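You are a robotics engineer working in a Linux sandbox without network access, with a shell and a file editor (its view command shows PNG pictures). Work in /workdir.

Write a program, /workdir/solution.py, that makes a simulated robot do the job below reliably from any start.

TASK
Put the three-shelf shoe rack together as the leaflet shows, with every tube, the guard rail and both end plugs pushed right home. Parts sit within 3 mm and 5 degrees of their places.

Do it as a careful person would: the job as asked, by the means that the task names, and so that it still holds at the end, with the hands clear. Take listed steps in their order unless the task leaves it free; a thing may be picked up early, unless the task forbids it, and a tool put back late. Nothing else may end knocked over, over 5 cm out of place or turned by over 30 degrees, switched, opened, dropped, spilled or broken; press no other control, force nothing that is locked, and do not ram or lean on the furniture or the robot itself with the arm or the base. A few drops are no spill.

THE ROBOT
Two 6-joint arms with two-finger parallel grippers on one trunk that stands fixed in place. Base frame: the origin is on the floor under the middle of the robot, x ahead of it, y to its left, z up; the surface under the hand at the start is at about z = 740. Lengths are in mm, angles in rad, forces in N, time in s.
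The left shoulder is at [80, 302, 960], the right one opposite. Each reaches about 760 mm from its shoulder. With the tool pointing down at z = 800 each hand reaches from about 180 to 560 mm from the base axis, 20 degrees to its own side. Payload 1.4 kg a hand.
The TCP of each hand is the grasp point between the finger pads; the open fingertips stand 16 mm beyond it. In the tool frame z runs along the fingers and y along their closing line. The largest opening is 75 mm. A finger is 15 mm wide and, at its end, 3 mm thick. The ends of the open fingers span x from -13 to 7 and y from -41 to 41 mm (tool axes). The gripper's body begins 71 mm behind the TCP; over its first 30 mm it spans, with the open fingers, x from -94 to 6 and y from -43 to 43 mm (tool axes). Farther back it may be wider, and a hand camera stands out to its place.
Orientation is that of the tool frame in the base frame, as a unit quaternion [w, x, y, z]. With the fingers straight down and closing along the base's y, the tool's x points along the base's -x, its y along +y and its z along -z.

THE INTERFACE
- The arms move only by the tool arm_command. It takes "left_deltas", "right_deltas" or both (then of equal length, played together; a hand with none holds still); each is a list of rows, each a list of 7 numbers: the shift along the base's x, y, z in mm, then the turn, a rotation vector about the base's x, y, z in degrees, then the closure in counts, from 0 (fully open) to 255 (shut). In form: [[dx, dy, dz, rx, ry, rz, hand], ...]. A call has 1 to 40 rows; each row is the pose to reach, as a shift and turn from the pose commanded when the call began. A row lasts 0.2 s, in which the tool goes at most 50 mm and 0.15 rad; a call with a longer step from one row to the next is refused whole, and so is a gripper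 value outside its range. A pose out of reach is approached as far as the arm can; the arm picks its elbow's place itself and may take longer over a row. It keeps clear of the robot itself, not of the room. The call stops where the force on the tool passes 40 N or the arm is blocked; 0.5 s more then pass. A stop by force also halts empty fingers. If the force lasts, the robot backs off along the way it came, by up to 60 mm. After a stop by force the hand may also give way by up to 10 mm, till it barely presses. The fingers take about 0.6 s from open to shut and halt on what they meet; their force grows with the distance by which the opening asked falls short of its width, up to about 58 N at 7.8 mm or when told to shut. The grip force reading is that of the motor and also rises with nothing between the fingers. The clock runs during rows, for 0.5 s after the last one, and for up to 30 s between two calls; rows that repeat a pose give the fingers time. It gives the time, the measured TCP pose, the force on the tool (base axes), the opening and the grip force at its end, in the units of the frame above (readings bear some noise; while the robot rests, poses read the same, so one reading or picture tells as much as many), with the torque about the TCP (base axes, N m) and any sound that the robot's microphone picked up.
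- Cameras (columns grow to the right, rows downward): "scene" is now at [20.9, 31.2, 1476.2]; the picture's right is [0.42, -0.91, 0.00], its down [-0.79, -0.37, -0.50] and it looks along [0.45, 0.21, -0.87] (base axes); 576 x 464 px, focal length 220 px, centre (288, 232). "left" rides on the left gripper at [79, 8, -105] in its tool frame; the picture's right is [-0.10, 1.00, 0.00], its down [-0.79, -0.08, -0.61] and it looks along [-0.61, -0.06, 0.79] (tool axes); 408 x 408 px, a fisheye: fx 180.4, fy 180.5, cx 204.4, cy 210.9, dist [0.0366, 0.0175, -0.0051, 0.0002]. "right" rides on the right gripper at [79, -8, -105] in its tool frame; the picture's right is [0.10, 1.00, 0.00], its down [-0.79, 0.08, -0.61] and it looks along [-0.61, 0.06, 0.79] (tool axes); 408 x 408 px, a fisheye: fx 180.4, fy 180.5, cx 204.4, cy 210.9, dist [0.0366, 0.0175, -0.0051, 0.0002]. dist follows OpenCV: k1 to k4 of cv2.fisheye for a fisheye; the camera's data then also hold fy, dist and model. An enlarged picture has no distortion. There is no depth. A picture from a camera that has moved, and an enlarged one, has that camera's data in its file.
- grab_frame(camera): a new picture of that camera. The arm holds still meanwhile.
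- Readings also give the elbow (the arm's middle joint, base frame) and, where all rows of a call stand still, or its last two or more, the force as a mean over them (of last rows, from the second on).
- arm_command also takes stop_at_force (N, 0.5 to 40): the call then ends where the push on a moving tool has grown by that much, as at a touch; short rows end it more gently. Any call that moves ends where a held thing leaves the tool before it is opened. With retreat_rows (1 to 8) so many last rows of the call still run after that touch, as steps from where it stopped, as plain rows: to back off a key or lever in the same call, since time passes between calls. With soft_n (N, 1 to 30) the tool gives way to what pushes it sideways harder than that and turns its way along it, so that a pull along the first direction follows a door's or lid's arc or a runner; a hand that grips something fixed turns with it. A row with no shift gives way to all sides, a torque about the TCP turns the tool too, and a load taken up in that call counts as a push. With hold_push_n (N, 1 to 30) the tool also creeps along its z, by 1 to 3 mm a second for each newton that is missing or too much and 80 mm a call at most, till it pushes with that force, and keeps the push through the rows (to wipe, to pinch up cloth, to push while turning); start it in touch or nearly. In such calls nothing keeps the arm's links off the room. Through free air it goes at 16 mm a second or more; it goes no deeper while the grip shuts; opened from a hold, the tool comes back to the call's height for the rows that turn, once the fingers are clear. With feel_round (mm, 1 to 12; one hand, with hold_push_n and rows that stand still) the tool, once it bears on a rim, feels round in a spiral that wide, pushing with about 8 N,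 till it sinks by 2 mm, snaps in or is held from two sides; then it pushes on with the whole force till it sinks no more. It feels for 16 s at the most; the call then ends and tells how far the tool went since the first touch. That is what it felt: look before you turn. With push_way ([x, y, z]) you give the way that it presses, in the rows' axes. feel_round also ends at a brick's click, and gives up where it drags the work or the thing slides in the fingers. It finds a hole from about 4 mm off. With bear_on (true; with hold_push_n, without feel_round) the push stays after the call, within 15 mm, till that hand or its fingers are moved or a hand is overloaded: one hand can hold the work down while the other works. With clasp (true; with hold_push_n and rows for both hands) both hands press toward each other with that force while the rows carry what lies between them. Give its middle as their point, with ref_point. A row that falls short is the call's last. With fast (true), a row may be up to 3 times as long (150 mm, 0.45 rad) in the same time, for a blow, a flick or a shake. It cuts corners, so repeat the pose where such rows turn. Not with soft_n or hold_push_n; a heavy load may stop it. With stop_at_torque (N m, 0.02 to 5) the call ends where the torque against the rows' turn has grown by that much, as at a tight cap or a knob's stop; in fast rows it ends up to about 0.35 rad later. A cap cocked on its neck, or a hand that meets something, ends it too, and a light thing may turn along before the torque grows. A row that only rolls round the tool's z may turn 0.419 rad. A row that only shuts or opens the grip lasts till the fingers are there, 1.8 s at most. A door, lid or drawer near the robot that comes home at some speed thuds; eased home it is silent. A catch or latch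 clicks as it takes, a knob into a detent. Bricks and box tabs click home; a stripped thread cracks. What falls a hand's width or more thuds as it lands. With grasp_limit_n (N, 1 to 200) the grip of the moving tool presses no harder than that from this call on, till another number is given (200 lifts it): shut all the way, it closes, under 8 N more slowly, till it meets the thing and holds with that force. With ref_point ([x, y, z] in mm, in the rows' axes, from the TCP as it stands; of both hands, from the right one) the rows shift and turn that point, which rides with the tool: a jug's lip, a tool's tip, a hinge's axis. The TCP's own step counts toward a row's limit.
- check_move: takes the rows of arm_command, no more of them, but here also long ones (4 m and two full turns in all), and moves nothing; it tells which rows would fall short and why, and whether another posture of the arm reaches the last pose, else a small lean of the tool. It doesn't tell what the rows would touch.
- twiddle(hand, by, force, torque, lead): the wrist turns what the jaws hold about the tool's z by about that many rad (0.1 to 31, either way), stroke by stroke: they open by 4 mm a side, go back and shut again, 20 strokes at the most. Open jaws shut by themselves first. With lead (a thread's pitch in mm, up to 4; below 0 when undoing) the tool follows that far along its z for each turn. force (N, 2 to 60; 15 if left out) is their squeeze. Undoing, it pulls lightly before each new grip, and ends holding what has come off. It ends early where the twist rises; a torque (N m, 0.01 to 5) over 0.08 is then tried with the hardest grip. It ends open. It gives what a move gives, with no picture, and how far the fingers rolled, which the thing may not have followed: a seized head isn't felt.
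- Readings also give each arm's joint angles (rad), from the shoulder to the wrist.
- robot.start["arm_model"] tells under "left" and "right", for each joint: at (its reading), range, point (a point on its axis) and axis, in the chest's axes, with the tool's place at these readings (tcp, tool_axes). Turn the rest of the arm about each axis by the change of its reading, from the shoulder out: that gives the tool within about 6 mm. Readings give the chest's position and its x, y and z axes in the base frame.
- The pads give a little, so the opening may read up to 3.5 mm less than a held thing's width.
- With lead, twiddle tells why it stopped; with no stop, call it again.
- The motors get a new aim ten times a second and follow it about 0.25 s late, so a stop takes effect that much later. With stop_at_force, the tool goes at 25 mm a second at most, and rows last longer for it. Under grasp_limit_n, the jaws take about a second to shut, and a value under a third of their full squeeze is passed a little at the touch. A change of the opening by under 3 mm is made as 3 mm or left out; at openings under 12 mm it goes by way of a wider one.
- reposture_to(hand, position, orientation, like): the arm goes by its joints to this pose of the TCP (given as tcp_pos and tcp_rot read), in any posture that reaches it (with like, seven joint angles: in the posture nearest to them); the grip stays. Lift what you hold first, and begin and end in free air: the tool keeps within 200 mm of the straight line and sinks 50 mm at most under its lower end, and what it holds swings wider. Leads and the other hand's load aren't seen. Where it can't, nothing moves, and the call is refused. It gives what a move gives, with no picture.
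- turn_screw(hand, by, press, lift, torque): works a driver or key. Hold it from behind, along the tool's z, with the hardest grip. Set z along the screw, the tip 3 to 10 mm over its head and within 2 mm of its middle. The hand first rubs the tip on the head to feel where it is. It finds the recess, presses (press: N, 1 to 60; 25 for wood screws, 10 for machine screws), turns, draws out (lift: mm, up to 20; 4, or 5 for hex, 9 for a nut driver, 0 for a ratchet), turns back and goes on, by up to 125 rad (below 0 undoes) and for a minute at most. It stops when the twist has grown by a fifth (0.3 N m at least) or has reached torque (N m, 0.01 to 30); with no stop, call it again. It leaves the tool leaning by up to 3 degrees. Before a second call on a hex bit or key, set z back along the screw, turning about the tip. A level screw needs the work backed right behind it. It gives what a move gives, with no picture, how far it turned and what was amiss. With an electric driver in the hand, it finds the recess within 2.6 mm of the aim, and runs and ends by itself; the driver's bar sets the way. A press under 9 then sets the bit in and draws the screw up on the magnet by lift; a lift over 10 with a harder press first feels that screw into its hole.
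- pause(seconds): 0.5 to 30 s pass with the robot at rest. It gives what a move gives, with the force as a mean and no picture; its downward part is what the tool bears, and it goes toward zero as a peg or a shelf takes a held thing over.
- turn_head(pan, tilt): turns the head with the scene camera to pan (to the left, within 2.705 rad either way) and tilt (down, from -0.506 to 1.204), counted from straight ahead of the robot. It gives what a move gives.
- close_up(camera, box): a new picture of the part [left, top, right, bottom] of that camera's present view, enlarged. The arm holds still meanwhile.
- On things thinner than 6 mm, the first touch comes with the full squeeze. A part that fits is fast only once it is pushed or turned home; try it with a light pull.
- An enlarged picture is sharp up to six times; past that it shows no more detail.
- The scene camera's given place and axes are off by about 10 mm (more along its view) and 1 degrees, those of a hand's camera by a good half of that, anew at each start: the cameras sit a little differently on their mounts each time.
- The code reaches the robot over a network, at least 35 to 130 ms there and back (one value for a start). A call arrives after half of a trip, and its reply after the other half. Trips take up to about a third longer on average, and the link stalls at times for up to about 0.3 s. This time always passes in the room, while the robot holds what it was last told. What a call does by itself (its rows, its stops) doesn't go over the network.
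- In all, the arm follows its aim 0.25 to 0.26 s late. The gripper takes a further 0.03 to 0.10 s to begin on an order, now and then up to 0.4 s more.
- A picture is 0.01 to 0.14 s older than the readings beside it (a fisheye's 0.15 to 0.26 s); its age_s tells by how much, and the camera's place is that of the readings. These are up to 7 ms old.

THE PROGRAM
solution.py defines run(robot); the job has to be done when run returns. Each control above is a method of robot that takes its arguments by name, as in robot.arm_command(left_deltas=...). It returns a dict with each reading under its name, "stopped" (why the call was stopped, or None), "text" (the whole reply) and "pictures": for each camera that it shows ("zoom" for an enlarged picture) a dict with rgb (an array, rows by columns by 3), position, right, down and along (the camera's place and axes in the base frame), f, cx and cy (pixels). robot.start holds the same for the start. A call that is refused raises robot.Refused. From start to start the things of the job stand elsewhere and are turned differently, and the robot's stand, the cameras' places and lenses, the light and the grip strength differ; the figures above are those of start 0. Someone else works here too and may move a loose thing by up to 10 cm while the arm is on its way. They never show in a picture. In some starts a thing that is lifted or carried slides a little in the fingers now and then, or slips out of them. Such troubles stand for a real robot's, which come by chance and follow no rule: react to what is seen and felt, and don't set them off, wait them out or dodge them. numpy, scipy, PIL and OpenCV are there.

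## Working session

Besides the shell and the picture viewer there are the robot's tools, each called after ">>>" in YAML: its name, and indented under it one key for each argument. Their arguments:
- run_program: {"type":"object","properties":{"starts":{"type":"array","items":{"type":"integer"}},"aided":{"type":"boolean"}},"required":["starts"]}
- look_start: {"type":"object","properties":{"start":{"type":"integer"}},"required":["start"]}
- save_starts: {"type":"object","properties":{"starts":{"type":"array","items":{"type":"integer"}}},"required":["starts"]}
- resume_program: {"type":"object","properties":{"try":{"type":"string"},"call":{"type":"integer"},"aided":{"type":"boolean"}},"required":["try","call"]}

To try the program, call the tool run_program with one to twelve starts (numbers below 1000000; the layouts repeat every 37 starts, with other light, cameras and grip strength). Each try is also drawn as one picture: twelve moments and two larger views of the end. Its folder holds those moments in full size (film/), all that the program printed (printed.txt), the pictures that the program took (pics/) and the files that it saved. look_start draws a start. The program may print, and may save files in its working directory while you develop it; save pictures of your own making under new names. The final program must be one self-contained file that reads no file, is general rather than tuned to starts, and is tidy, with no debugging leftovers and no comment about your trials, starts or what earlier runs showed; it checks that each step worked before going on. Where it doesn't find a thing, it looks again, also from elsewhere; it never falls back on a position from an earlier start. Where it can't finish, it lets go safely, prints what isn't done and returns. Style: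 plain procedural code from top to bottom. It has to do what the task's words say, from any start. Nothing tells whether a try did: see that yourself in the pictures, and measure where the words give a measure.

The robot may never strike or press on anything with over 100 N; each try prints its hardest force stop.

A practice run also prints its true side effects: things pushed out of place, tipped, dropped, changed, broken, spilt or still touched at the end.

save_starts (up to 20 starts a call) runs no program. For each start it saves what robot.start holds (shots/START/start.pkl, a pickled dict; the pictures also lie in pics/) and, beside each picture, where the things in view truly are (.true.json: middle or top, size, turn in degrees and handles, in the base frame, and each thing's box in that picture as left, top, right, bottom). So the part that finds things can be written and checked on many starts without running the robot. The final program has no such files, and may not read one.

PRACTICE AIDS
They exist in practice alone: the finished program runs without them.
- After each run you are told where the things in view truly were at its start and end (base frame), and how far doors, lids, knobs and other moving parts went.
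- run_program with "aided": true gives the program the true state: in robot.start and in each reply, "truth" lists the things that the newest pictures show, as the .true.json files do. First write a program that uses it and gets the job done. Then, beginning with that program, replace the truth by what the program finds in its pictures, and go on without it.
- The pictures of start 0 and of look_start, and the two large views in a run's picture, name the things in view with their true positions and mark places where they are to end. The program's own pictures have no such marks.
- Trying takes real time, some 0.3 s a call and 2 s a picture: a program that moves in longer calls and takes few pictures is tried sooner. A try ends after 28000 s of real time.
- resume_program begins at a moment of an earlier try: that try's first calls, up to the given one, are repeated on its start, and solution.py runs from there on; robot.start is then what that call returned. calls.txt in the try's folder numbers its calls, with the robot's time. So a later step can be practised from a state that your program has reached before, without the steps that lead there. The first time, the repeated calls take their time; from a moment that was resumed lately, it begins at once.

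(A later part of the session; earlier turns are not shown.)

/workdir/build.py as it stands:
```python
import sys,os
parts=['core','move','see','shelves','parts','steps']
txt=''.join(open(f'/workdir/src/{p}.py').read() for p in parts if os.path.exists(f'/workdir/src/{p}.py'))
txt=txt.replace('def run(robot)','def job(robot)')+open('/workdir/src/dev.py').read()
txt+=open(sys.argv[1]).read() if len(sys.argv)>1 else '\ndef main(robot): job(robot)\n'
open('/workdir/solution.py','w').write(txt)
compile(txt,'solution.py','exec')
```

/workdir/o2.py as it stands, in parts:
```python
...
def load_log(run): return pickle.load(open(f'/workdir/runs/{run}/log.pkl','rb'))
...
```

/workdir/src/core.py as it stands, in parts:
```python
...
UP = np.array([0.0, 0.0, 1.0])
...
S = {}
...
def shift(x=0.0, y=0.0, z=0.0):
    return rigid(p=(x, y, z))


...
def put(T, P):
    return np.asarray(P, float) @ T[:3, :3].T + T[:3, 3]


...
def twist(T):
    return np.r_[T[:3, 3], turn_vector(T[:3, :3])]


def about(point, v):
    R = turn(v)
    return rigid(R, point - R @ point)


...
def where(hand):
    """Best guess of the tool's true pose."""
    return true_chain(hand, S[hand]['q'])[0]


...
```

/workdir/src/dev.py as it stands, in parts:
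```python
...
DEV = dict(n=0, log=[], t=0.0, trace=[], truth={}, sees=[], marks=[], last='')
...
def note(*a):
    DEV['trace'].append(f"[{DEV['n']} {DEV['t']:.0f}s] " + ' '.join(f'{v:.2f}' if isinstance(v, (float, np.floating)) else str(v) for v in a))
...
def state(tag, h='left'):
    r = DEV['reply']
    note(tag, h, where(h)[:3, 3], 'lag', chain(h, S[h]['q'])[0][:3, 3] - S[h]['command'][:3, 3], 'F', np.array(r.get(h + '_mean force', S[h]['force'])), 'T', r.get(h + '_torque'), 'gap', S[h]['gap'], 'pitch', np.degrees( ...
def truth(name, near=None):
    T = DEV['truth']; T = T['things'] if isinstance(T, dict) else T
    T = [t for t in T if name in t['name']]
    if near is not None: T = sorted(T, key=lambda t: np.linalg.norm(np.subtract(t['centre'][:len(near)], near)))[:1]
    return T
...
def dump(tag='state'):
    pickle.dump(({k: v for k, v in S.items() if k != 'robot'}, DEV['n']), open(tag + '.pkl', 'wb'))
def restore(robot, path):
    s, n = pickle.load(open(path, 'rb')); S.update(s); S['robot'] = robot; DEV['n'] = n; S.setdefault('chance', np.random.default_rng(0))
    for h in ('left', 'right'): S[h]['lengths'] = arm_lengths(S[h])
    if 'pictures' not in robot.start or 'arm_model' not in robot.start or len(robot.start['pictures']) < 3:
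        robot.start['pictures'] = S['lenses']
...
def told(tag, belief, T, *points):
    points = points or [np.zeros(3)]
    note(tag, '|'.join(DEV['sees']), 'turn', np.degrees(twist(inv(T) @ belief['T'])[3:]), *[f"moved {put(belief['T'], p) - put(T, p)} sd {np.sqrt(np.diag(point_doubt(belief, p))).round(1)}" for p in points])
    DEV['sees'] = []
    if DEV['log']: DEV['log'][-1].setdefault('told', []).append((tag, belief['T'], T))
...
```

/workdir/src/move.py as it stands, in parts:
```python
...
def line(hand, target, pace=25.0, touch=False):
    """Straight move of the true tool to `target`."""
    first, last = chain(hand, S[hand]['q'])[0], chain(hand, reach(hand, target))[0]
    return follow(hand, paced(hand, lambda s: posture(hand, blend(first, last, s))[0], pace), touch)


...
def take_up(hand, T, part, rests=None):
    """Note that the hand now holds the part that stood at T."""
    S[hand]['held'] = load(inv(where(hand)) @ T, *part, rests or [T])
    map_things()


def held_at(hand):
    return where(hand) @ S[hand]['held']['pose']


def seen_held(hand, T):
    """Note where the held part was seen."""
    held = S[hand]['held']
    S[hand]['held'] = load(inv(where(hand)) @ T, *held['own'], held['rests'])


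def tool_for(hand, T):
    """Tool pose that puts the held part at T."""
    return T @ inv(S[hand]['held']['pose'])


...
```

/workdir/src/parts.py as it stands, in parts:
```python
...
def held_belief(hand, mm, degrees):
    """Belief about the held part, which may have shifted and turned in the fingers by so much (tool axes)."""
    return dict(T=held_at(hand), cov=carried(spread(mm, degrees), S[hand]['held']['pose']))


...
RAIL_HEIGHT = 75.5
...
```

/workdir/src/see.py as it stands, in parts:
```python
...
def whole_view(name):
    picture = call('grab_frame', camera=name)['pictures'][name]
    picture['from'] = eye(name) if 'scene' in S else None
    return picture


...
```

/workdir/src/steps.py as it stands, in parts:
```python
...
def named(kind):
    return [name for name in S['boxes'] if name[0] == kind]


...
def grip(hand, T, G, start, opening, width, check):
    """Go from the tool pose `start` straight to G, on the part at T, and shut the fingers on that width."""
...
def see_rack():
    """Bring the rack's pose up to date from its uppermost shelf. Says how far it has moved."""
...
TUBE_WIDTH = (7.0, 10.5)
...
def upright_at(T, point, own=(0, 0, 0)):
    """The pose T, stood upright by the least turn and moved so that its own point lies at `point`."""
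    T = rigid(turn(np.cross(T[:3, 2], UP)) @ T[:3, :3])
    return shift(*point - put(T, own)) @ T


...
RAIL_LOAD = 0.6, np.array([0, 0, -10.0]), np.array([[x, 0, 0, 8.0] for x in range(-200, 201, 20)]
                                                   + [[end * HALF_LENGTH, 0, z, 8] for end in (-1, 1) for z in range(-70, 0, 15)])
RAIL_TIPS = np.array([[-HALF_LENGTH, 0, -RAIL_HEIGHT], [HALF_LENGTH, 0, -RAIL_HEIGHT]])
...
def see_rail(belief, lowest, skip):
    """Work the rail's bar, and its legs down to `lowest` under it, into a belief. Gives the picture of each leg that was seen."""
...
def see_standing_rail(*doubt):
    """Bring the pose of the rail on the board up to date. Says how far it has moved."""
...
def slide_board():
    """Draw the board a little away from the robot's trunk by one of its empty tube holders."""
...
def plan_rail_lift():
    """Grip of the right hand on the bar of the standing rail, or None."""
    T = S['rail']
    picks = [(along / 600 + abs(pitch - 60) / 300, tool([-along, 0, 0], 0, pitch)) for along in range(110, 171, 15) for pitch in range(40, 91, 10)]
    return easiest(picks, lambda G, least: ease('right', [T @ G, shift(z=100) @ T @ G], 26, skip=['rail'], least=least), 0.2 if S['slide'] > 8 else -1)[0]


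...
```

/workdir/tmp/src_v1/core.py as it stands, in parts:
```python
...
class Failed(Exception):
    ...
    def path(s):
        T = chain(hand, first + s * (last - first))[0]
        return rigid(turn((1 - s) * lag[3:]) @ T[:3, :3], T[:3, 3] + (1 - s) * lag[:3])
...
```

View /workdir/tmp/a.png

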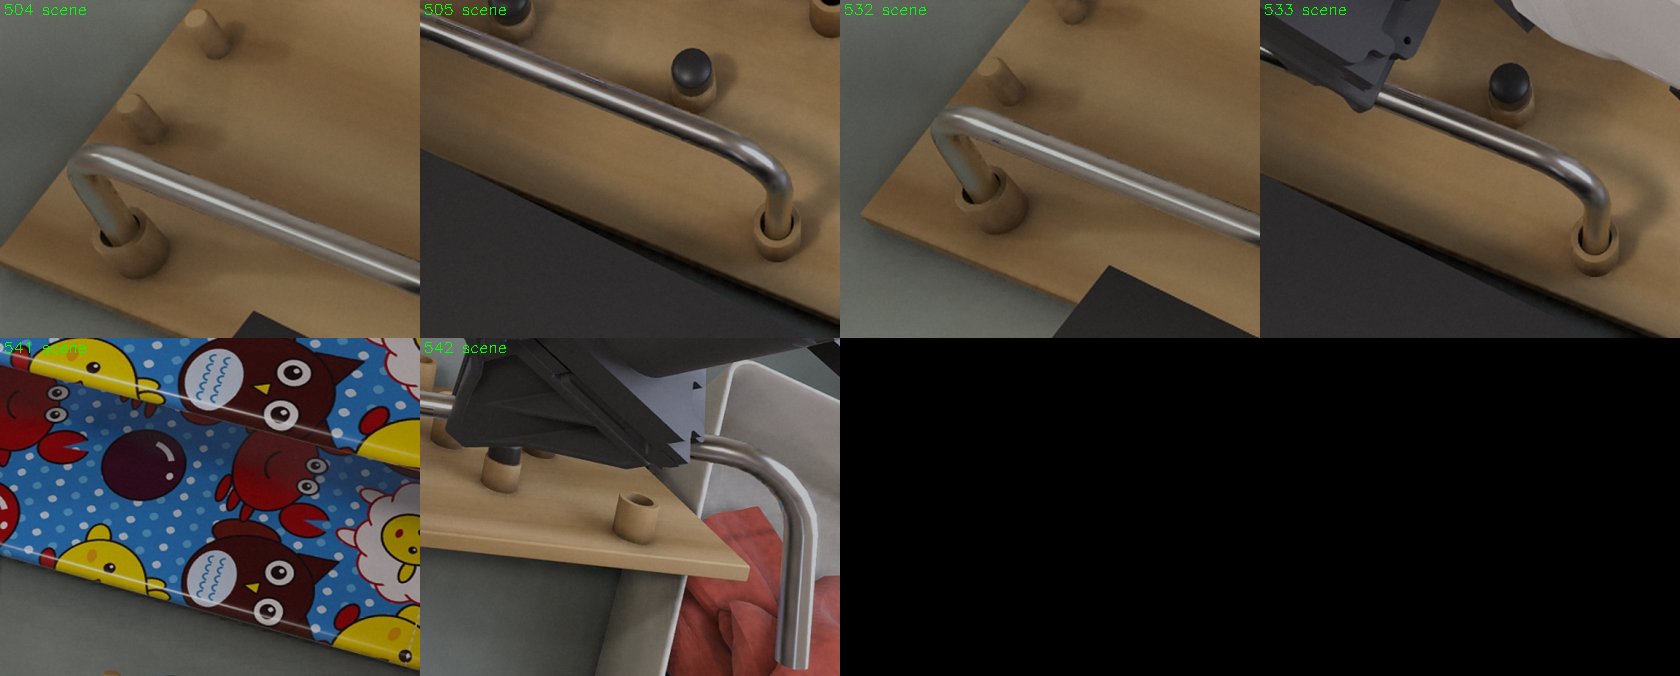

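```bash
cd /workdir && cat > tmp/k2.py <<'EOF'
exec(open('/workdir/o2.py').read())
import re
for d in sorted(glob.glob('/workdir/runs/04[4-9]_*')+glob.glob('/workdir/runs/05[4-9]_*')):
    run=os.path.basename(d)
    if not os.path.exists(d+'/trace.txt'): continue
    T=open(d+'/trace.txt').read().split('\n')
    k=[i for i,l in enumerate(T) if 'rail grips' in l]
    if not k: continue
    n0=int(re.match(r'\[(\d+)',T[k[0]]).group(1))
    L=[e for e in load_log(run) if e['n']>n0 and 'r' in e and 'right_deltas' in e['rows']]
    i=[j for j,e in enumerate(L) if e['r']['right_finger_gap']<12]
    if not i: continue
    i=i[0]
    st=[l for l in T[k[0]-2:k[0]+4] if 'rail stands' in l]
    print(run, T[k[0]].split(')')[-1][-32:], [re.search(r'turn (\[.*?\])',l).group(1) for l in st])
    for e in L[i+1:i+3]:
        print('     ',e['miss'][:3].round(1),np.degrees(e['miss'][3:]).round(1),e['r']['right_contact_force'],e['r']['right_torque'])
EOF
python3 tmp/k2.py; sed -n 140,325p src/parts.py
```

```text
044_start75 0 [-140.    0.    0.] 60.00 0.77 ['[1.12 0.   0.17]', '[ 0.28  0.01 -0.01]']
      [0.3 2.  0.1] [ 0.1 -0.1  0. ] [0.6, 1.7, -0.6] [-0.06, -0.01, 0.02]
      [ 0.1 -1.   1.1] [0.3 0.  0. ] [-0.8, -2.7, -1.0] [-0.03, -0.03, -0.02]
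044_start76 0 [-140.    0.    0.] 60.00 0.77 ['[1.38 0.02 0.23]', '[0.35 0.01 0.01]']
      [ 0.5 -0.5 -1.3] [-0.2 -0.   0.1] [0.3, 0.6, -1.4] [-0.07, 0.03, -0.01]
      [-0.1  0.2  0.2] [ 0.4 -0.1 -0. ] [2.6, 5.0, 1.1] [-0.04, 0.0, 0.04]
044_start79 0 [-125.    0.    0.] 50.00 0.76 ['[ 0.05 -0.    0.22]', '[ 1.54 -0.   -2.77]']
      [ 0.5 -0.4  0.9] [ 0.4 -0.1 -0.1] [-0.1, -0.4, -1.5] [-0.06, -0.03, -0.03]
      [ 0.4  0.5 -0.3] [0.3 0.  0.3] [-0.3, 0.1, -1.4] [-0.05, -0.03, -0.02]
044_start81 8 [-125.    0.    0.] 50.00 0.76 ['[ 1.16  0.01 -0.04]', '[ 0.06  0.   -0.01]']
      [ 0.5 -0.2  0.1] [ 0.  -0.2 -0. ] [0.3, 0.0, -0.9] [-0.04, 0.01, 0.02]
      [0.2 0.6 1. ] [0.2 0.1 0.2] [-0.7, -1.3, -0.8] [-0.06, 0.0, 0.01]
044_start83 0 [-140.    0.    0.] 60.00 0.77 ['[ 1.31 -0.   -1.28]', '[0.32 0.02 0.05]']
      [ 0.5  0.2 -0.4] [ 0.4 -0.1  0. ] [-1.2, -1.9, -1.2] [-0.02, 0.01, -0.03]
      [ 0.3  0.5 -2.9] [-0.2  0.2  0. ] [-0.9, -1.8, -0.8] [0.0, -0.01, -0.01]
044_start86 8 [-125.    0.    0.] 50.00 0.76 ['[ 1.34  0.   -0.13]', '[0.12 0.   0.  ]']
      [2.  2.3 3.5] [ 0.3 -0.3  0. ] [4.2, 6.6, -0.2] [-0.07, 0.03, 0.05]
      [ 0.1 -1.  -5.2] [-0.4  0.3 -0.1] [-1.0, -3.2, -1.2] [-0.05, 0.0, 0.0]
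044_start87 0 [-140.    0.    0.] 60.00 0.77 ['[1.39 0.03 0.08]', '[ 0.3   0.01 -0.03]']
      [ 1.4 -0.   0.1] [ 0.2 -0.3  0.1] [4.4, 7.0, -2.5] [-0.07, -0.01, 0.02]
      [-0.7 -0.3  0.8] [0.2 0.1 0.1] [-1.6, -2.2, -0.9] [-0.08, -0.06, -0.01]
044_start88 0 [-140.    0.    0.] 60.00 0.77 ['[1.38 0.03 0.25]', '[ 0.18  0.03 -0.03]']
      [2.  2.6 0.3] [ 0.4 -0.3  0.2] [-1.0, 0.1, -1.8] [-0.04, 0.01, -0.06]
      [-0.6 -1.4  0.3] [-0.2  0.2 -0. ] [-1.7, -2.7, -1.5] [-0.05, -0.04, 0.01]
044_start91 0 [-140.    0.    0.] 60.00 0.77 ['[ 1.88 -0.01  0.14]', '[-0.51  0.03  0.12]']
      [ 0.8  0.  -1.6] [ 0.  -0.2  0.2] [-1.4, -2.5, -1.8] [-0.06, 0.01, -0.02]
      [-0.5  0.5 -1.1] [-0.1  0.2  0.2] [-0.9, -2.0, -1.2] [-0.05, -0.02, -0.01]
044_start93 0 [-125.    0.    0.] 60.00 0.79 ['[1.81 0.   0.02]', '[-0.06  0.02  0.03]']
      [ 0.8  0.2 -0.4] [ 0.3 -0.2 -0. ] [0.1, 0.2, -1.1] [-0.07, -0.02, 0.01]
      [0.6 1.2 1. ] [-0.   0.2  0.1] [-3.2, -6.0, -2.1] [-0.01, -0.01, 0.0]
048_start20 0 [-140.    0.    0.] 60.00 0.77 ['[1.17 0.02 0.03]', '[ 0.62  0.03 -0.04]']
      [ 0.2  0.  -0.2] [ 0.  -0.1  0.1] [0.0, 0.1, -1.5] [-0.02, -0.01, -0.01]
      [ 0.5 -0.2  1.2] [ 0.3 -0.   0.2] [-0.9, -2.1, -2.1] [-0.06, -0.04, 0.0]
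048_start21 0 [-140.    0.    0.] 60.00 0.77 ['[1.26 0.02 0.25]', '[ 0.3   0.02 -0.  ]']
      [1.1 0.2 2.3] [-0.  -0.3  0.2] [-0.8, -0.1, -0.7] [-0.07, -0.03, -0.04]
      [-0.   1.2 -0.1] [0.4 0.  0.1] [-2.1, -3.6, -0.8] [-0.09, -0.02, -0.03]
048_start22 0 [-140.    0.    0.] 60.00 0.77 ['[1.52 0.01 0.21]', '[ 0.43  0.01 -0.02]']
      [ 0.5 -0.7 -2.4] [-0.4  0.1  0.1] [-0.4, 0.4, -1.8] [-0.07, -0.02, 0.0]
      [0.6 0.7 0.6] [ 0.7 -0.2  0. ] [-0.5, -1.9, -1.4] [-0.07, 0.01, 0.0]
048_start24 0 [-125.    0.    0.] 60.00 0.79 ['[1.17 0.02 0.32]', '[-0.29  0.03  0.  ]']
      [ 0.8  0.1 -0.7] [-0.1  0.3 -0. ] [-0.1, 2.0, -1.7] [-0.06, -0.01, -0.03]
      [-0.6  0.8  1.3] [ 0.5 -0.3  0.2] [-1.3, -3.0, -2.1] [-0.01, 0.01, 0.01]
048_start26 0 [-125.    0.    0.] 50.00 0.76 ['[1.24 0.03 0.07]', '[0.4  0.02 0.01]']
      [ 0.2 -0.1 -3.8] [-0.3 -0.  -0.2] [0.6, 0.5, -1.6] [-0.06, -0.01, 0.02]
      [0.6 0.9 3.2] [0.1 0.  0. ] [0.6, 0.3, -1.6] [-0.04, 0.01, -0.02]
048_start28 0 [-125.    0.    0.] 50.00 0.76 ['[ 1.27  0.04 -0.03]', '[ 0.41  0.03 -0.02]']
      [ 1.1  0.4 -0.2] [ 0.5 -0.3  0.1] [0.2, 2.2, -1.6] [-0.05, 0.02, -0.03]
      [-1.7 -0.2  0.3] [ 0.  -0.   0.1] [1.5, 1.9, -1.6] [-0.01, -0.02, 0.02]
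049_start25 8 [-125.    0.    0.] 50.00 0.76 ['[ 2.56 -0.01 -0.17]', '[0.51 0.   0.01]']
      [-0.2 -0.8  0.1] [ 0.1 -0.2 -0.1] [-0.4, -0.7, -0.1] [-0.06, 0.01, 0.01]
      [0.3 1.3 1.2] [0.3 0.1 0.2] [-1.4, -1.7, -0.8] [-0.04, -0.02, -0.02]
049_start27 8 [-125.    0.    0.] 50.00 0.76 ['[ 0.93  0.03 -0.02]', '[ 0.26  0.01 -0.01]']
      [0.3 0.5 0.9] [-0.1 -0.2  0.1] [-0.2, 0.3, -0.7] [-0.03, -0.03, 0.0]
      [ 0.2 -0.6 -0.8] [0.3 0.  0.1] [-1.2, -0.8, -1.4] [-0.05, 0.0, -0.02]
049_start29 0 [-140.    0.    0.] 60.00 0.77 ['[1.5  0.02 0.04]', '[ 0.19  0.02 -0.02]']
      [0.4 0.3 0.6] [-0.2  0.   0. ] [-0.4, -0.7, -1.8] [-0.06, 0.0, 0.02]
      [0.1 0.5 1.8] [ 0.6 -0.3 -0.1] [-1.3, -3.5, -0.8] [-0.06, -0.01, 0.0]
049_start30 0 [-140.    0.    0.] 60.00 0.77 ['[ 1.39 -0.   -0.22]', '[ 0.08  0.02 -0.03]']
      [ 1.5  0.1 -0.8] [ 0.  0. -0.] [-0.5, -0.2, -1.2] [-0.06, -0.02, -0.02]
      [-0.5 -0.2  2.2] [ 0.4 -0.1  0.1] [-1.6, -2.7, -1.7] [-0.05, -0.04, -0.02]
049_start31 0 [-110.    0.    0.] 60.00 0.82 ['[ 2.22 -0.01  0.07]', '[0.43 0.   0.  ]']
      [1.1 0.7 0.5] [ 0.4 -0.1 -0.1] [-0.2, 0.2, -1.2] [-0.03, 0.01, 0.02]
      [ 0.5 -0.3 -0.3] [ 0.2 -0.1 -0.1] [-0.7, -3.1, -1.0] [-0.05, 0.01, -0.03]
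049_start33 0 [-140.    0.    0.] 60.00 0.77 ['[1.32 0.02 0.01]', '[0.1  0.03 0.02]']
      [-0.  -0.5 -2.8] [-0.3  0.2 -0. ] [-0.2, -0.9, -1.3] [-0.05, 0.0, 0.0]
      [-0.5 -0.2  1.5] [ 0.4 -0.2  0.1] [-1.5, -3.4, -0.3] [-0.04, -0.02, -0.03]
049_start34 0 [-140.    0.    0.] 60.00 0.77 ['[1.35 0.02 0.06]', '[ 0.49  0.01 -0.04]']
      [1.3 1.  2. ] [ 0.  -0.2 -0. ] [0.5, -0.5, -1.4] [-0.09, 0.01, 0.0]
      [0.  1.3 1.3] [ 0.4 -0.   0.1] [-0.9, -1.6, -1.1] [-0.06, -0.02, 0.01]
049_start36 8 [-125.    0.    0.] 50.00 0.76 ['[ 1.23  0.02 -0.02]', '[ 0.06  0.01 -0.01]']
      [0.7 0.4 1.1] [-0.1  0.  -0. ] [-0.7, -0.4, -1.0] [-0.06, -0.02, -0.01]
      [-0.3 -0.6 -6.6] [0.2 0.1 0.1] [-0.8, -0.9, -1.5] [-0.07, -0.05, 0.0]
054_start32 ] 1.00 [-125.    0.    0.] 60.00 ['[ 0.19 -0.    0.05]', '[-0.6  -0.    0.04]']
      [ 0.  -0.5 -2.5] [-0.4  0.  -0. ] [0.2, 0.3, -1.3] [-0.04, 0.02, -0.02]
      [-0.1 -0.1 -0.9] [0.4 0.  0.1] [-1.7, -1.0, -1.7] [-0.04, 0.0, -0.02]
054_start8 ] 1.00 [-170.    0.    0.] 60.00 ['[0.03 0.   3.23]', '[ 0.01 -0.01  0.5 ]']
      [-0.2  2.   0.7] [0. 0. 0.] [-0.1, -0.1, 0.1] [-0.04, 0.01, 0.01]
      [0.6 0.7 1.1] [ 0.1 -0.1  0.1] [0.1, -0.2, -1.6] [-0.05, 0.01, 0.01]
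055_start35 ] 1.00 [-110.    0.    0.] 60.00 ['[ 2.86 -0.01 -0.06]', '[ 1.05  0.01 -0.1 ]']
      [ 1.1  6.6 -3.7] [ 1.  -0.7  0.2] [0.5, 4.1, -2.2] [-0.16, -0.03, -0.02]
      [ -4.2  -9.  -17. ] [-3.3  1.5 -0.3] [-1.8, -3.5, -4.9] [0.01, 0.05, -0.03]
    if not picture or not unhidden(picture, put(belief['T'], [centre + 3 * UP]), skip)[0]:
        return False
    radius, wall, outer, least = kind
    T = picture['from'] @ belief['T']
    view = unit(centre - inv(T)[:3, 3])
    onto = (np.eye(3) - np.outer(view, UP) / view[2])[:2]
    reach = 2 + 3 * np.sqrt(np.linalg.eigvalsh(onto @ point_doubt(belief, centre) @ onto.T).max())
    seen, score = find_ring(picture, T, centre, min(reach, 40), radius, wall, outer)
    marks = [(picture, np.array(centre, float), pixels(picture, put(T, seen)), normal * put(T, seen)[2] / picture['f']) for normal in np.eye(2)]
    DEV['last'] = '-'  # DEV
    used = score > least and take_marks(belief, marks)
    DEV['sees'].append(f"{picture['eye']} mouth {score:.2f} s{DEV['last']}{'' if used else ' NO'}")  # DEV
    return used


def see_cloth_edge(belief, picture, A, B, radius):
    """Work into a belief the outline of the sleeve from A to B, beyond which no printed cloth shows."""
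    if not picture:
        return False
    T, middle = picture['from'] @ belief['T'], (A + B) / 2
    side = unit(np.cross(B - A, A - inv(T)[:3, 3]))
    side *= np.sign(side[0])
    offsets = np.arange(-24, 52, 0.25)
    colours, inside = sample(picture, put(T, np.linspace(A, B, 80)[:, None] + offsets[:, None] * side))
    cloth = np.r_[0, np.cumsum((vivid(colours) & inside).mean(0))]
    before, after = (cloth[10:-30] - cloth[:-40]) / 10, (cloth[40:] - cloth[10:-30]) / 30
    scores = (before - 2 * after) * (inside.mean(0)[39:] > 0.5)
    u = pixels(picture, put(T, middle + np.outer(offsets[scores.argmax() + 10] + np.array([0, 1]), side)))
    DEV['last'] = '-'  # DEV
    used = scores.max() > 0.4 and take_marks(belief, [(picture, middle + radius * side, u[0], (u[1] - u[0]) / np.sum((u[1] - u[0]) ** 2))], 0.8)
    DEV['sees'].append(f"{picture['eye']} edge {scores.max():.2f} {offsets[scores.argmax() + 10] - radius:.1f} s{DEV['last']}{'' if used else ' NO'}")  # DEV
    return used


def carried(cov, X):
    """A pose covariance in the axes of one frame, as it is in the frame X (given in the first)."""
    R, p = inv(X)[:3, :3], inv(X)[:3, 3]
    A = np.block([[R, np.cross(p, R.T).T], [np.zeros((3, 3)), R]])
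    return A @ cov @ A.T


def held_belief(hand, mm, degrees):
    """Belief about the held part, which may have shifted and turned in the fingers by so much (tool axes)."""
    return dict(T=held_at(hand), cov=carried(spread(mm, degrees), S[hand]['held']['pose']))


def add_arm_doubt(belief, hand):
    """Widen a belief that rests on a hand's camera by how well that camera's place is known."""
    H = camera_slopes(hand)
    belief['cov'] = belief['cov'] + carried(3 * H @ S[hand]['cov'] @ H.T, eye(hand) @ belief['T'])


def sight_mouth(hand, picture, point, kind):
    """Let the arm learn from an opening whose place is known."""
    seen, score = find_ring(picture, picture['from'], point, 7, *kind[:3]) if picture else (point, 0)
    DEV['sees'].append(f"sight {score:.2f} {seen - point}")  # DEV
    if score > kind[3]:
        learn_point(hand, picture, point, seen)
    return score > kind[3]


def openings(picture, z, radius, wall, outer, least):
    """Dark round openings that lie level at height z, as (place, score), best first."""
    height, width = picture['rgb'].shape[:2]
    plane = picture['from'] @ shift(z=z)
    corners = on_plane(picture, plane, np.array([[0, 0], [width, 0], [0, height], [width, height]], float))
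    centre, reach = (corners.min(0) + corners.max(0)) / 2, min(np.ptp(corners, axis=0).max() / 2, 300)
    scores = ring_scores(picture, plane, centre, reach, radius, wall, 0.8, outer)
    best = np.argwhere((scores == cv2.dilate(scores, np.ones((11, 11), np.uint8))) & (scores > least))
    found = [(centre + [*(u[::-1] - len(scores) // 2) * 0.8, z], scores[tuple(u)]) for u in best]
    return sorted(found, key=lambda f: -f[1])


def blueness(picture, P):
    """Share of some points of the table frame that show the blue of the cloth."""
    colours, inside = sample(picture, put(picture['from'], np.reshape(P, (1, -1, 3))))
    return np.mean(inside & (colours[..., 2] + 4 > 1.45 * (colours[..., 0] + 4)))


def distinct(found, apart):
    """The best of every cluster of (place, score, ...), best first."""
    kept = []
    for one in sorted(found, key=lambda f: -f[1]):
        if all(np.linalg.norm(one[0] - other[0]) > apart for other in kept):
            kept.append(one)
    return kept


# ---------------------------------------------------------------- the loose parts
# A tube's frame lies at its top. A panel's lies in the middle of its upper edge
# and the rail's in the middle of its bar, with x along them. All have z up.

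BOARD_Z = 751.0
TUBE_LENGTH, TUBE_RADIUS = 165.0, 5.0
PANEL_HEIGHT, SLEEVE_RADIUS = 122.0, 8.0
RAIL_HEIGHT = 75.5
PLUG_TOP, PLUG_RADIUS, PLUG_HEAD, PLUG_LENGTH = 778.0, 8.0, 11.0, 25.0
# Round openings: radius and width of the rim, weight of its outer edge, least score.
SOCKET_MOUTH, TUBE_MOUTH, SLEEVE_MOUTH = (6.8, 1.9, 0.25, 0.6), (5.4, 2.4, 0, 0.7), (7.0, 2.2, 0.15, 0.5)


def tube_score(picture, top, opening):
    """How well a dark opening, a shaft below it and that shaft's plain colour make a standing tube."""
    T = picture['from'] @ shift(*top)
    neck = rod_sides(picture, T, [0, 0, -8], [0, 0, -30], TUBE_RADIUS, 1.5, 0.6)[1]
    shaft = rod_sides(picture, T, [0, 0, -8], [0, 0, -135], TUBE_RADIUS, 4, 3.5)[1]
    colours = sample(picture, put(T, np.linspace([0, 0, -10], [0, 0, -130], 60)[None]))[0]
    busy = np.linalg.norm(np.diff(np.sqrt(colours[0] + 8), axis=0), axis=1).mean()
    return opening + 0.25 * min(neck, shaft, 1.4) - 0.5 * busy - blueness(picture, top + grid(-2, 2, -2, 2, 2))


def find_tubes(pictures, count, allowed):
    found = [(top, tube_score(picture, top, score)) for picture in pictures
             for top, score in openings(picture, BOARD_Z + TUBE_LENGTH, *TUBE_MOUTH)[:30] if allowed(top)]
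    found = distinct(found, 25)
    note('tubes', np.array([f[1] for f in found[:count + 2]]))  # DEV
    return [shift(*top) for top, score in found[:count] if score > 1.03]


def find_panels(pictures, count):
    mouths = distinct([(p, score, picture) for picture in pictures
                       for p, score in openings(picture, BOARD_Z + PANEL_HEIGHT, *SLEEVE_MOUTH)
                       if blueness(picture, p + grid(-4, 4, -4, 4, 2)) > 0.8], 12)
    found = []
    for (near, _, _), (far, _, _) in itertools.permutations(mouths[:14], 2):
        if abs(np.linalg.norm(far - near) - 2 * HALF_WIDTH) < 7 and far[1] > near[1]:
            edge = np.linspace(near, far, 60)[4:-4]
            score = max(blueness(p, edge) * rod_sides(p, p['from'], edge[0], edge[-1], 1.5, 1.5, 1.0)[1] for p in pictures)
            found.append(((near + far) / 2, score, np.arctan2(*(far - near)[1::-1])))
    note('panels', np.array([f[1] for f in distinct(found, 10)[:count + 2]]))  # DEV
    return [flat(*middle, yaw) for middle, score, yaw in distinct(found, 10)[:count] if score > 1.0]


def find_bar(pictures, x_range, y):
    """Rough pose of the rail's bar where it passes y; its place along itself is not found here."""
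    found = []
    for picture in pictures:
        for x in np.arange(*x_range, 20):
            T = flat(x, y, BOARD_Z + RAIL_HEIGHT + 2, np.pi / 2)
            marks, score, miss = rod_sides(picture, picture['from'] @ T, [-150, 0, 0], [150, 0, 0], TUBE_RADIUS, 12, 12)
            belief = dict(T=T, cov=spread([0.01, 20, 0.01], [0.01, 0.01, 5]))
            if marks and marks[1][1][0] - marks[0][1][0] > 150 and take_marks(belief, marks, max(0.5, miss)):
                T = belief['T']
                found.append((score * (1 - blueness(picture, put(T, grid(-100, 100, -3, 3, 3)))) ** 2, T))
    score, T = max(found, key=lambda f: f[0], default=(0, None))
    note('bar', score, None if T is None else twist(T))  # DEV
    return T if score > 1.0 else None


def blackness(picture, centre):
    """How much darker and greyer than the wood round it a plug's head at this place would be."""
    ring = np.array([[np.cos(a), np.sin(a), 0] for a in np.arange(16) * np.pi / 8])
    colours = np.log(sample(picture, put(picture['from'], centre + np.array([3 * ring, 6 * ring, 14 * ring])))[0] + 10)
    warmth = 1.5 * colours[..., 0] - colours[..., 2]
    return np.median(warmth[2]) - np.median(warmth[:2])


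def find_plugs(pictures, bounds, count):
    x0, x1, y0, y1 = bounds
    found = distinct([(p, score + blackness(picture, p)) for picture in pictures
                      for p, score in openings(picture, PLUG_TOP - 7, 11.0, 4.5, 0, 0.6)[:40] if x0 < p[0] < x1 and y0 < p[1] < y1], 20)
    note('plugs', np.array([[*f[0][:2], f[1]] for f in found[:count + 2]]).ravel())  # DEV
    return [shift(*p + 7 * UP) for p, score in found[:count] if score > 1.5]


def see_plug(belief, picture, skip):
    """Work the outline of a plug's head into a belief."""
    seen = see_sides(belief, picture, -2 * UP, (1 - PLUG_HEAD) * UP, PLUG_RADIUS, skip)
    return see_end(belief, picture, -PLUG_HEAD * UP, -UP, PLUG_RADIUS, skip) and seen


def see_plug_tip(belief, picture):
    """Work the rounded dark tip of a plug's stem into a belief."""
    if not picture:
        return False
    T, centre = picture['from'] @ belief['T'], (4 - PLUG_LENGTH) * UP
    view = unit(centre - inv(T)[:3, 3])
    side = unit(np.cross(UP, view))
    across = rigid(np.c_[np.cross(side, view), side, view], centre)
    reach = 2 + 3 * np.sqrt(np.linalg.eigvalsh(across[:3, :2].T @ point_doubt(belief, centre) @ across[:3, :2]).max())
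    seen, score = find_ring(picture, T @ across, np.zeros(3), reach, 5.5, 1.1, 0, 0.66)
    marks = [(picture, centre, pixels(picture, put(T @ across, seen)), normal * put(T, centre)[2] / picture['f']) for normal in np.eye(2)]
    DEV['last'] = '-'  # DEV
    used = score > 0.6 and take_marks(belief, marks, 0.4)
    DEV['sees'].append(f"{picture['eye']} tip {score:.2f} {seen[:2]} s{DEV['last']}{'' if used else ' NO'}")  # DEV
    return used
```

```bash
cd /workdir && grep "held shelf" runs/054_start35/trace.txt | cut -c1-120; echo; for f in runs/04[4-9]_*/trace.txt runs/054_*/trace.txt; do python3 - "$f" <<'EOF'
import sys,re
f=sys.argv[1]
out=[]
for l in open(f):
    if 'held shelf' in l:
        v=[float(x) for x in re.search(r'held shelf \[(.*?)\]',l).group(1).split()]
        if max(map(abs,v[3:]))>2.5 or max(map(abs,v[:3]))>9: out.append((l.split(']')[0],v))
    if 'slipped' in l: out.append(l.strip())
if out: print(f.split('/')[1],out)
EOF
done
```

```text
[247 408s] held shelf [ 0.8  -2.87 -4.   -0.09  0.89 -0.7 ]
[250 422s] held shelf [-0.87  0.28  0.24 -0.39  0.13  0.04]
[252 425s] held shelf [-0.02  0.4   0.34  0.17 -0.1  -0.  ]
[254 427s] held shelf [ 0.44 -0.31  0.01  0.01 -0.01 -0.08]
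[257 433s] held shelf [ 1.17 -0.29  0.94 -0.13 -0.05 -0.2 ]
[458 814s] held shelf [ 0.82 -1.51 -2.06  0.1   0.52 -0.48]
[462 831s] held shelf [-3.22 -0.85 -4.53  2.54  0.01  0.01]
[473 869s] held shelf [ 0.14 -1.62 -3.29 -0.66  0.8  -0.4 ]
[475 872s] held shelf [-0.08  0.22  0.11 -0.03 -0.08  0.01]
[477 874s] held shelf [-0.1  -0.03 -0.07  0.01 -0.03  0.02]
[480 880s] held shelf [-0.7  -0.13  1.24 -0.03 -0.24  0.11]

044_start76 [('[430 678s', [-1.2, 0.11, -5.16, 3.7, -0.48, -0.0]), ('[442 714s', [-0.35, -0.81, -5.55, -5.09, 0.66, -0.29])]
044_start81 [('[482 785s', [-0.33, 0.96, -4.79, -4.06, 0.22, 0.2])]
044_start86 [('[435 718s', [-3.16, -0.96, -5.35, 3.63, -0.12, -0.08])]
044_start87 [('[431 738s', [1.34, 0.35, -6.57, -4.29, 0.77, -0.2])]
044_start91 ['[231 347s] MISHAP a part slipped out of the left hand']
048_start22 [('[244 448s', [0.22, 0.06, -2.96, -4.21, 0.45, 0.15])]
048_start25 [('[259 458s', [-1.45, -0.56, -16.33, -1.11, 2.01, -0.12])]
054_start35 [('[462 831s', [-3.22, -0.85, -4.53, 2.54, 0.01, 0.01])]
```

```bash
cd /workdir && cat > tmp/x3.py <<'EOF'
def rt(tag):
    for t in truth('rail'): note('   TRUE', tag, {k: v for k, v in t.items() if k in ('name', 'centre', 'yaw', 'tilt', 'foot_top_z', 'size')})
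    for t in truth('board'): note('   TRUE', tag, {k: v for k, v in t.items() if k in ('name', 'centre', 'yaw', 'tilt', 'foot_top_z', 'size')})
def main(robot):
    restore(robot, '/workdir/runs/054_start35/top_shelf.pkl')
    whole_view('scene'); rt('before')
    see_standing_rail([12, 7, 1], [2.5, 0.1, 2])
    slide_board()
    whole_view('scene'); rt('slid')
    see_rack()
    see_standing_rail([12, 7, 1], [3, 0.1, 3])
    T, giving = S['rail'], plan_rail_lift()
    note(twist(T), T[:3, 2], giving[:3, 3])
    grip('right', T, T @ giving, shift(z=40) @ T @ giving, 26, TUBE_WIDTH, lambda: see_standing_rail([12, 3, 1], [1.5, 0.1, 1]) < 5)
    T = S['rail']; S['rail'] = None
    take_up('right', T, RAIL_LOAD)
    dump('gripped'); note('CHECK gripped', DEV['n'])
    whole_view('scene'); rt('gripped')
    U = upright_at(T, put(T, RAIL_TIPS).mean(0), RAIL_TIPS.mean(0))
    def look():
        belief = held_belief('right', 2, [1.5, 4, 1.5])
        B = belief['T']
        see_rail(belief, RAIL_HEIGHT, named('rack'))
        told('held rail', belief, B, *RAIL_TIPS)
        whole_view('scene'); rt('lifted'); state('', 'right')
    for h in (2, 36):
        target = tool_for('right', shift(*h * UP + 3 * U[:3, 0]) @ U)
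        line('right', target, 4)
        note('miss', where('right')[:3, 3] - target[:3, 3])
        look()
    P = about(put(U, RAIL_TIPS[1]), U[:3, 1] * 0.1) @ shift(z=2) @ U
    line('right', tool_for('right', P), 3)
    held = S['right']['held']
    seen_held('right', about(where('right')[:3, 3], U[:3, 1] * -0.1) @ held_at('right'))
    look()
    S['right']['held'] = held
    line('right', tool_for('right', about(where('right')[:3, 3], U[:3, 1] * -0.1) @ held_at('right')), 3)
    look()
EOF
python3 build.py tmp/x3.py
```

```text
(no output)
```

>>> resume_program:
  try: "054_start35"
  call: 484
  aided: true

```text
start 35: the program ran to its end; ended at 959 s after 47 calls; force stops 0; side effects: rack rail is still touched; picture: runs/056_start35/film.png
truly, at the start (base frame, mm): printed rack shelf middle [502.0, 361.0, 759.0], turned -88.0 degrees; printed rack shelf middle [395.0, 769.0, 759.0], turned 2.0 degrees; printed rack shelf middle [400.0, -70.0, 759.0], turned 0.0 degrees; upright rack tube middle [259.0, 294.0, 833.0], turned -90.0 degrees; upright rack tube middle [259.0, 243.0, 833.0], turned -90.0 degrees; upright rack tube middle [259.0, 191.0, 833.0], turned -90.0 degrees; upright rack tube middle [259.0, 138.0, 833.0], turned -90.0 degrees; upright rack tube middle [315.0, 294.0, 833.0], turned -90.0 degrees; upright rack tube middle [315.0, 242.0, 833.0], turned -90.0 degrees; upright rack tube middle [315.0, 191.0, 833.0], turned -90.0 degrees; upright rack tube middle [315.0, 138.0, 833.0], turned -90.0 degrees; stiff rack panel middle [209.0, 465.0, 812.0], turned -90.0 degrees; stiff rack panel middle [246.0, 466.0, 812.0], turned -90.0 degrees; stiff rack panel middle [283.0, 465.0, 812.0], turned -90.0 degrees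; stiff rack panel middle [320.0, 465.0, 812.0], turned -90.0 degrees; rack end plug middle [209.0, 260.0, 766.0], turned -90.0 degrees
truly, at the end (base frame, mm): printed rack shelf middle [505.0, 297.0, 759.0], turned -90.0 degrees; printed rack shelf middle [505.0, 297.0, 926.0], turned -91.0 degrees; printed rack shelf middle [504.0, 297.0, 1093.0], turned -91.0 degrees; upright rack tube middle [392.0, 510.0, 842.0], turned -40.0 degrees; upright rack tube middle [392.0, 510.0, 1009.0], turned -35.0 degrees; stiff rack panel middle [507.0, 509.0, 839.0], turned 180.0 degrees; stiff rack panel middle [506.0, 509.0, 1006.0], turned 180.0 degrees; stiff rack panel middle [502.0, 86.0, 1006.0], turned 179.0 degrees; stiff rack panel middle [503.0, 86.0, 839.0], turned 180.0 degrees; rack end plug middle [236.0, 258.0, 766.0], turned -85.0 degrees; rack end plug middle [243.0, 179.0, 766.0], turned -85.0 degrees; bent guard rail middle [187.0, 346.0, 831.0], turned -85.0 degrees; rack parts board middle [266.0, 341.0, 759.0], turned -85.0 degrees
```

```bash
cd /workdir && cat runs/056_start35/trace.txt | cut -c1-330; grep close_up runs/056_start35/calls.txt | tail -14 | tr '\n' ' '
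```

```text
[485 0s]    TRUE before {'name': 'bent guard rail', 'centre': [171.0, 340.0, 792.0], 'size': [436.0, 10.0, 82.0], 'yaw': -90.0, 'tilt': 2, 'foot_top_z': [751.0, 833.0]}
[487 0s] rail stands scene sides 1.1 s28 NO|scene sides 0.7 s48 NO|scene sides 1.4 s12|scene sides 0.7 s17 turn [ 2.53 -0.01 -0.41] moved [11.56  7.59  0.05] sd [1.1 1.3 1. ]
[487 0s] slide board [255.97 189.58 772.  ] [ 0.11 -0.41 -0.91] 0.42
[493 909s]   haul 3.0 8.7 left [261.13 189.47 772.41] lag [-27.38   8.71  -9.2 ] F [-2.4   1.33 -2.76] T [-0.12, 0.26, -0.12] gap 18.20 pitch 64.86
[494 910s]   haul 3.0 17.1 left [269.54 190.42 772.14] lag [-28.49   8.35  -9.66] F [-4.45  1.21 -0.83] T [-0.1, 0.25, -0.11] gap 18.10 pitch 65.15
[495 912s]   haul 3.0 26.3 left [278.76 191.08 771.89] lag [-28.08   8.2  -10.  ] F [-4.86  1.22 -1.2 ] T [-0.1, 0.32, -0.14] gap 17.90 pitch 65.29
[496 913s]   haul 3.0 33.0 left [285.39 191.17 772.09] lag [-29.34   8.42 -10.  ] F [-5.12  0.51 -1.43] T [0.03, 0.1, -0.2] gap 17.70 pitch 65.39
[497 915s]   eased left [284.82 191.69 771.85] lag [-0.96 -0.3  -0.25] F [-0.38  0.2   0.19] T [-0.04, 0.2, -0.13] gap 17.70 pitch 65.44
[497 915s]   slid 32.39 17.70
[498 917s]   opened left [284.55 191.42 771.69] lag [-0.85  0.24 -0.41] F [-1.36 -0.06  0.33] T [-0.02, -0.04, -0.01] gap 35.80 pitch 65.50
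[502 930s]    TRUE slid {'name': 'bent guard rail', 'centre': [192.0, 335.0, 792.0], 'size': [436.0, 10.0, 82.0], 'yaw': -85.0, 'tilt': 5, 'foot_top_z': [751.0, 833.0]}
[503 930s] see_shelf 88 [ 497.15  296.89 1112.     -0.      0.    -90.39]
[505 930s] rail stands scene sides 1.5 s17|scene sides 1.6 s5|scene sides 2.1 s7|scene sides 1.5 s21 NO turn [-0.28 -0.01  4.82] moved [-19.26  -6.89   0.63] sd [2.7 0.5 1. ]
[505 930s] [188.39 338.26 829.18   0.03   0.03   1.65] [ 0.04 -0.    1.  ] [-170.    0.    0.]
[509 938s] rail stands scene sides 1.4 s3|scene sides 1.6 s3|scene sides 1.9 s1|scene sides 1.7 s2 turn [1.37 0.02 0.28] moved [-0.34 -4.43 -0.71] sd [0.2 0.3 0.9]
[514 946s] CHECK gripped 514
[515 946s]    TRUE gripped {'name': 'bent guard rail', 'centre': [193.0, 335.0, 792.0], 'size': [436.0, 10.0, 82.0], 'yaw': -85.0, 'tilt': 6, 'foot_top_z': [751.0, 833.0]}
[515 946s]    TRUE gripped {'name': 'rack parts board', 'centre': [266.0, 341.0, 759.0], 'size': [520.0, 190.0, 39.0], 'yaw': -85.0, 'tilt': 0, 'foot_top_z': [740.0, 779.0]}
[516 948s] miss [ 0.57 -1.78  0.05]
[518 948s] held rail scene sides 1.6 s3|scene sides 1.0 s13|scene end 2.1 s5 turn [ 2.61  1.06 -0.18] moved [-1.93 -1.15  1.8 ] sd [1.6 1.8 2.1] moved [-0.75 -1.17 -6.07] sd [1.6 0.6 2.4]
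[519 948s]    TRUE lifted {'name': 'bent guard rail', 'centre': [191.0, 335.0, 793.0], 'size': [436.0, 10.0, 82.0], 'yaw': -85.0, 'tilt': 2, 'foot_top_z': [751.0, 835.0]}
[519 948s]    TRUE lifted {'name': 'rack parts board', 'centre': [266.0, 341.0, 759.0], 'size': [520.0, 190.0, 39.0], 'yaw': -85.0, 'tilt': 0, 'foot_top_z': [740.0, 779.0]}
[519 948s]  right [197.18 168.62 830.95] lag [-0.92 -5.62 -8.27] F [ 1.4 -0.2 -0.6] T None gap 8.80 pitch 51.08
[520 951s] miss [-2.03  2.36  0.2 ]
[522 951s] held rail scene sides 1.8 s4|scene sides 1.6 s13|scene end 2.1 s0 turn [ 1.88  0.28 -0.21] moved [-2.27 -0.58  0.2 ] sd [1.6 2.2 2.1] moved [-0.75 -0.45 -1.88] sd [1.6 0.6 2.3]
[523 951s]    TRUE lifted {'name': 'bent guard rail', 'centre': [187.0, 340.0, 828.0], 'size': [436.0, 10.0, 82.0], 'yaw': -85.0, 'tilt': 2, 'foot_top_z': [786.0, 869.0]}
[523 951s]    TRUE lifted {'name': 'rack parts board', 'centre': [266.0, 341.0, 759.0], 'size': [520.0, 190.0, 39.0], 'yaw': -85.0, 'tilt': 0, 'foot_top_z': [740.0, 779.0]}
[523 951s]  right [194.58 172.77 865.1 ] lag [ 0.75 -5.94 -9.64] F [-0.3  0.3 -2. ] T None gap 8.80 pitch 50.61
[524 955s]   missed by right [1.57 4.79 6.42] [ 1.66 -0.57  0.14]
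[526 955s] held rail scene sides 1.4 s4|scene sides 1.2 s12|scene end 1.8 s0|scene sides 2.2 s2|scene end 2.9 s0 turn [ 1.19  5.68 -0.43] moved [-0.76 -7.59  4.14] sd [0.5 0.6 2.1] moved [  2.56  -8.2  -37.71] sd [0.5 0.4 0.8]
[527 955s]    TRUE lifted {'name': 'bent guard rail', 'centre': [192.0, 347.0, 826.0], 'size': [436.0, 10.0, 82.0], 'yaw': -86.0, 'tilt': 4, 'foot_top_z': [770.0, 882.0]}
[527 955s]    TRUE lifted {'name': 'rack parts board', 'centre': [266.0, 341.0, 759.0], 'size': [520.0, 190.0, 39.0], 'yaw': -85.0, 'tilt': 0, 'foot_top_z': [740.0, 779.0]}
[527 955s]  right [197.42 182.01 874.38] lag [-0.49 -4.6  -2.85] F [-1.4 -3.4 -1. ] T None gap 8.80 pitch 54.81
[528 959s]   missed by right [-1.99 -3.55 -5.68] [-1.73  0.47 -0.18]
[530 959s] held rail scene sides 1.7 s4|scene sides 1.5 s9|scene end 2.1 s0 turn [ 1.39  0.29 -0.13] moved [-1.57 -0.47  0.23] sd [1.6 2.3 2.2] moved [-0.62 -0.4  -1.91] sd [1.6 0.6 2.2]
[531 959s]    TRUE lifted {'name': 'bent guard rail', 'centre': [187.0, 346.0, 831.0], 'size': [436.0, 10.0, 82.0], 'yaw': -85.0, 'tilt': 2, 'foot_top_z': [790.0, 873.0]}
[531 959s]    TRUE lifted {'name': 'rack parts board', 'centre': [266.0, 341.0, 759.0], 'size': [520.0, 190.0, 39.0], 'yaw': -85.0, 'tilt': 0, 'foot_top_z': [740.0, 779.0]}
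[531 959s]  right [194.31 178.44 869.16] lag [-1.11 -5.   -8.7 ] F [-0.4  1.8 -1. ] T None gap 8.80 pitch 50.84
487 890.6 s close_up 503 930.1 s close_up 504 930.6 s close_up 505 930.7 s close_up 508 937.9 s close_up 509 938.0 s close_up 517 948.0 s close_up 518 948.1 s close_up 521 951.4 s close_up 522 951.5 s close_up 525 955.3 s close_up 526 955.4 s close_up 529 959.1 s close_up 530 959.2 s close_up 
```

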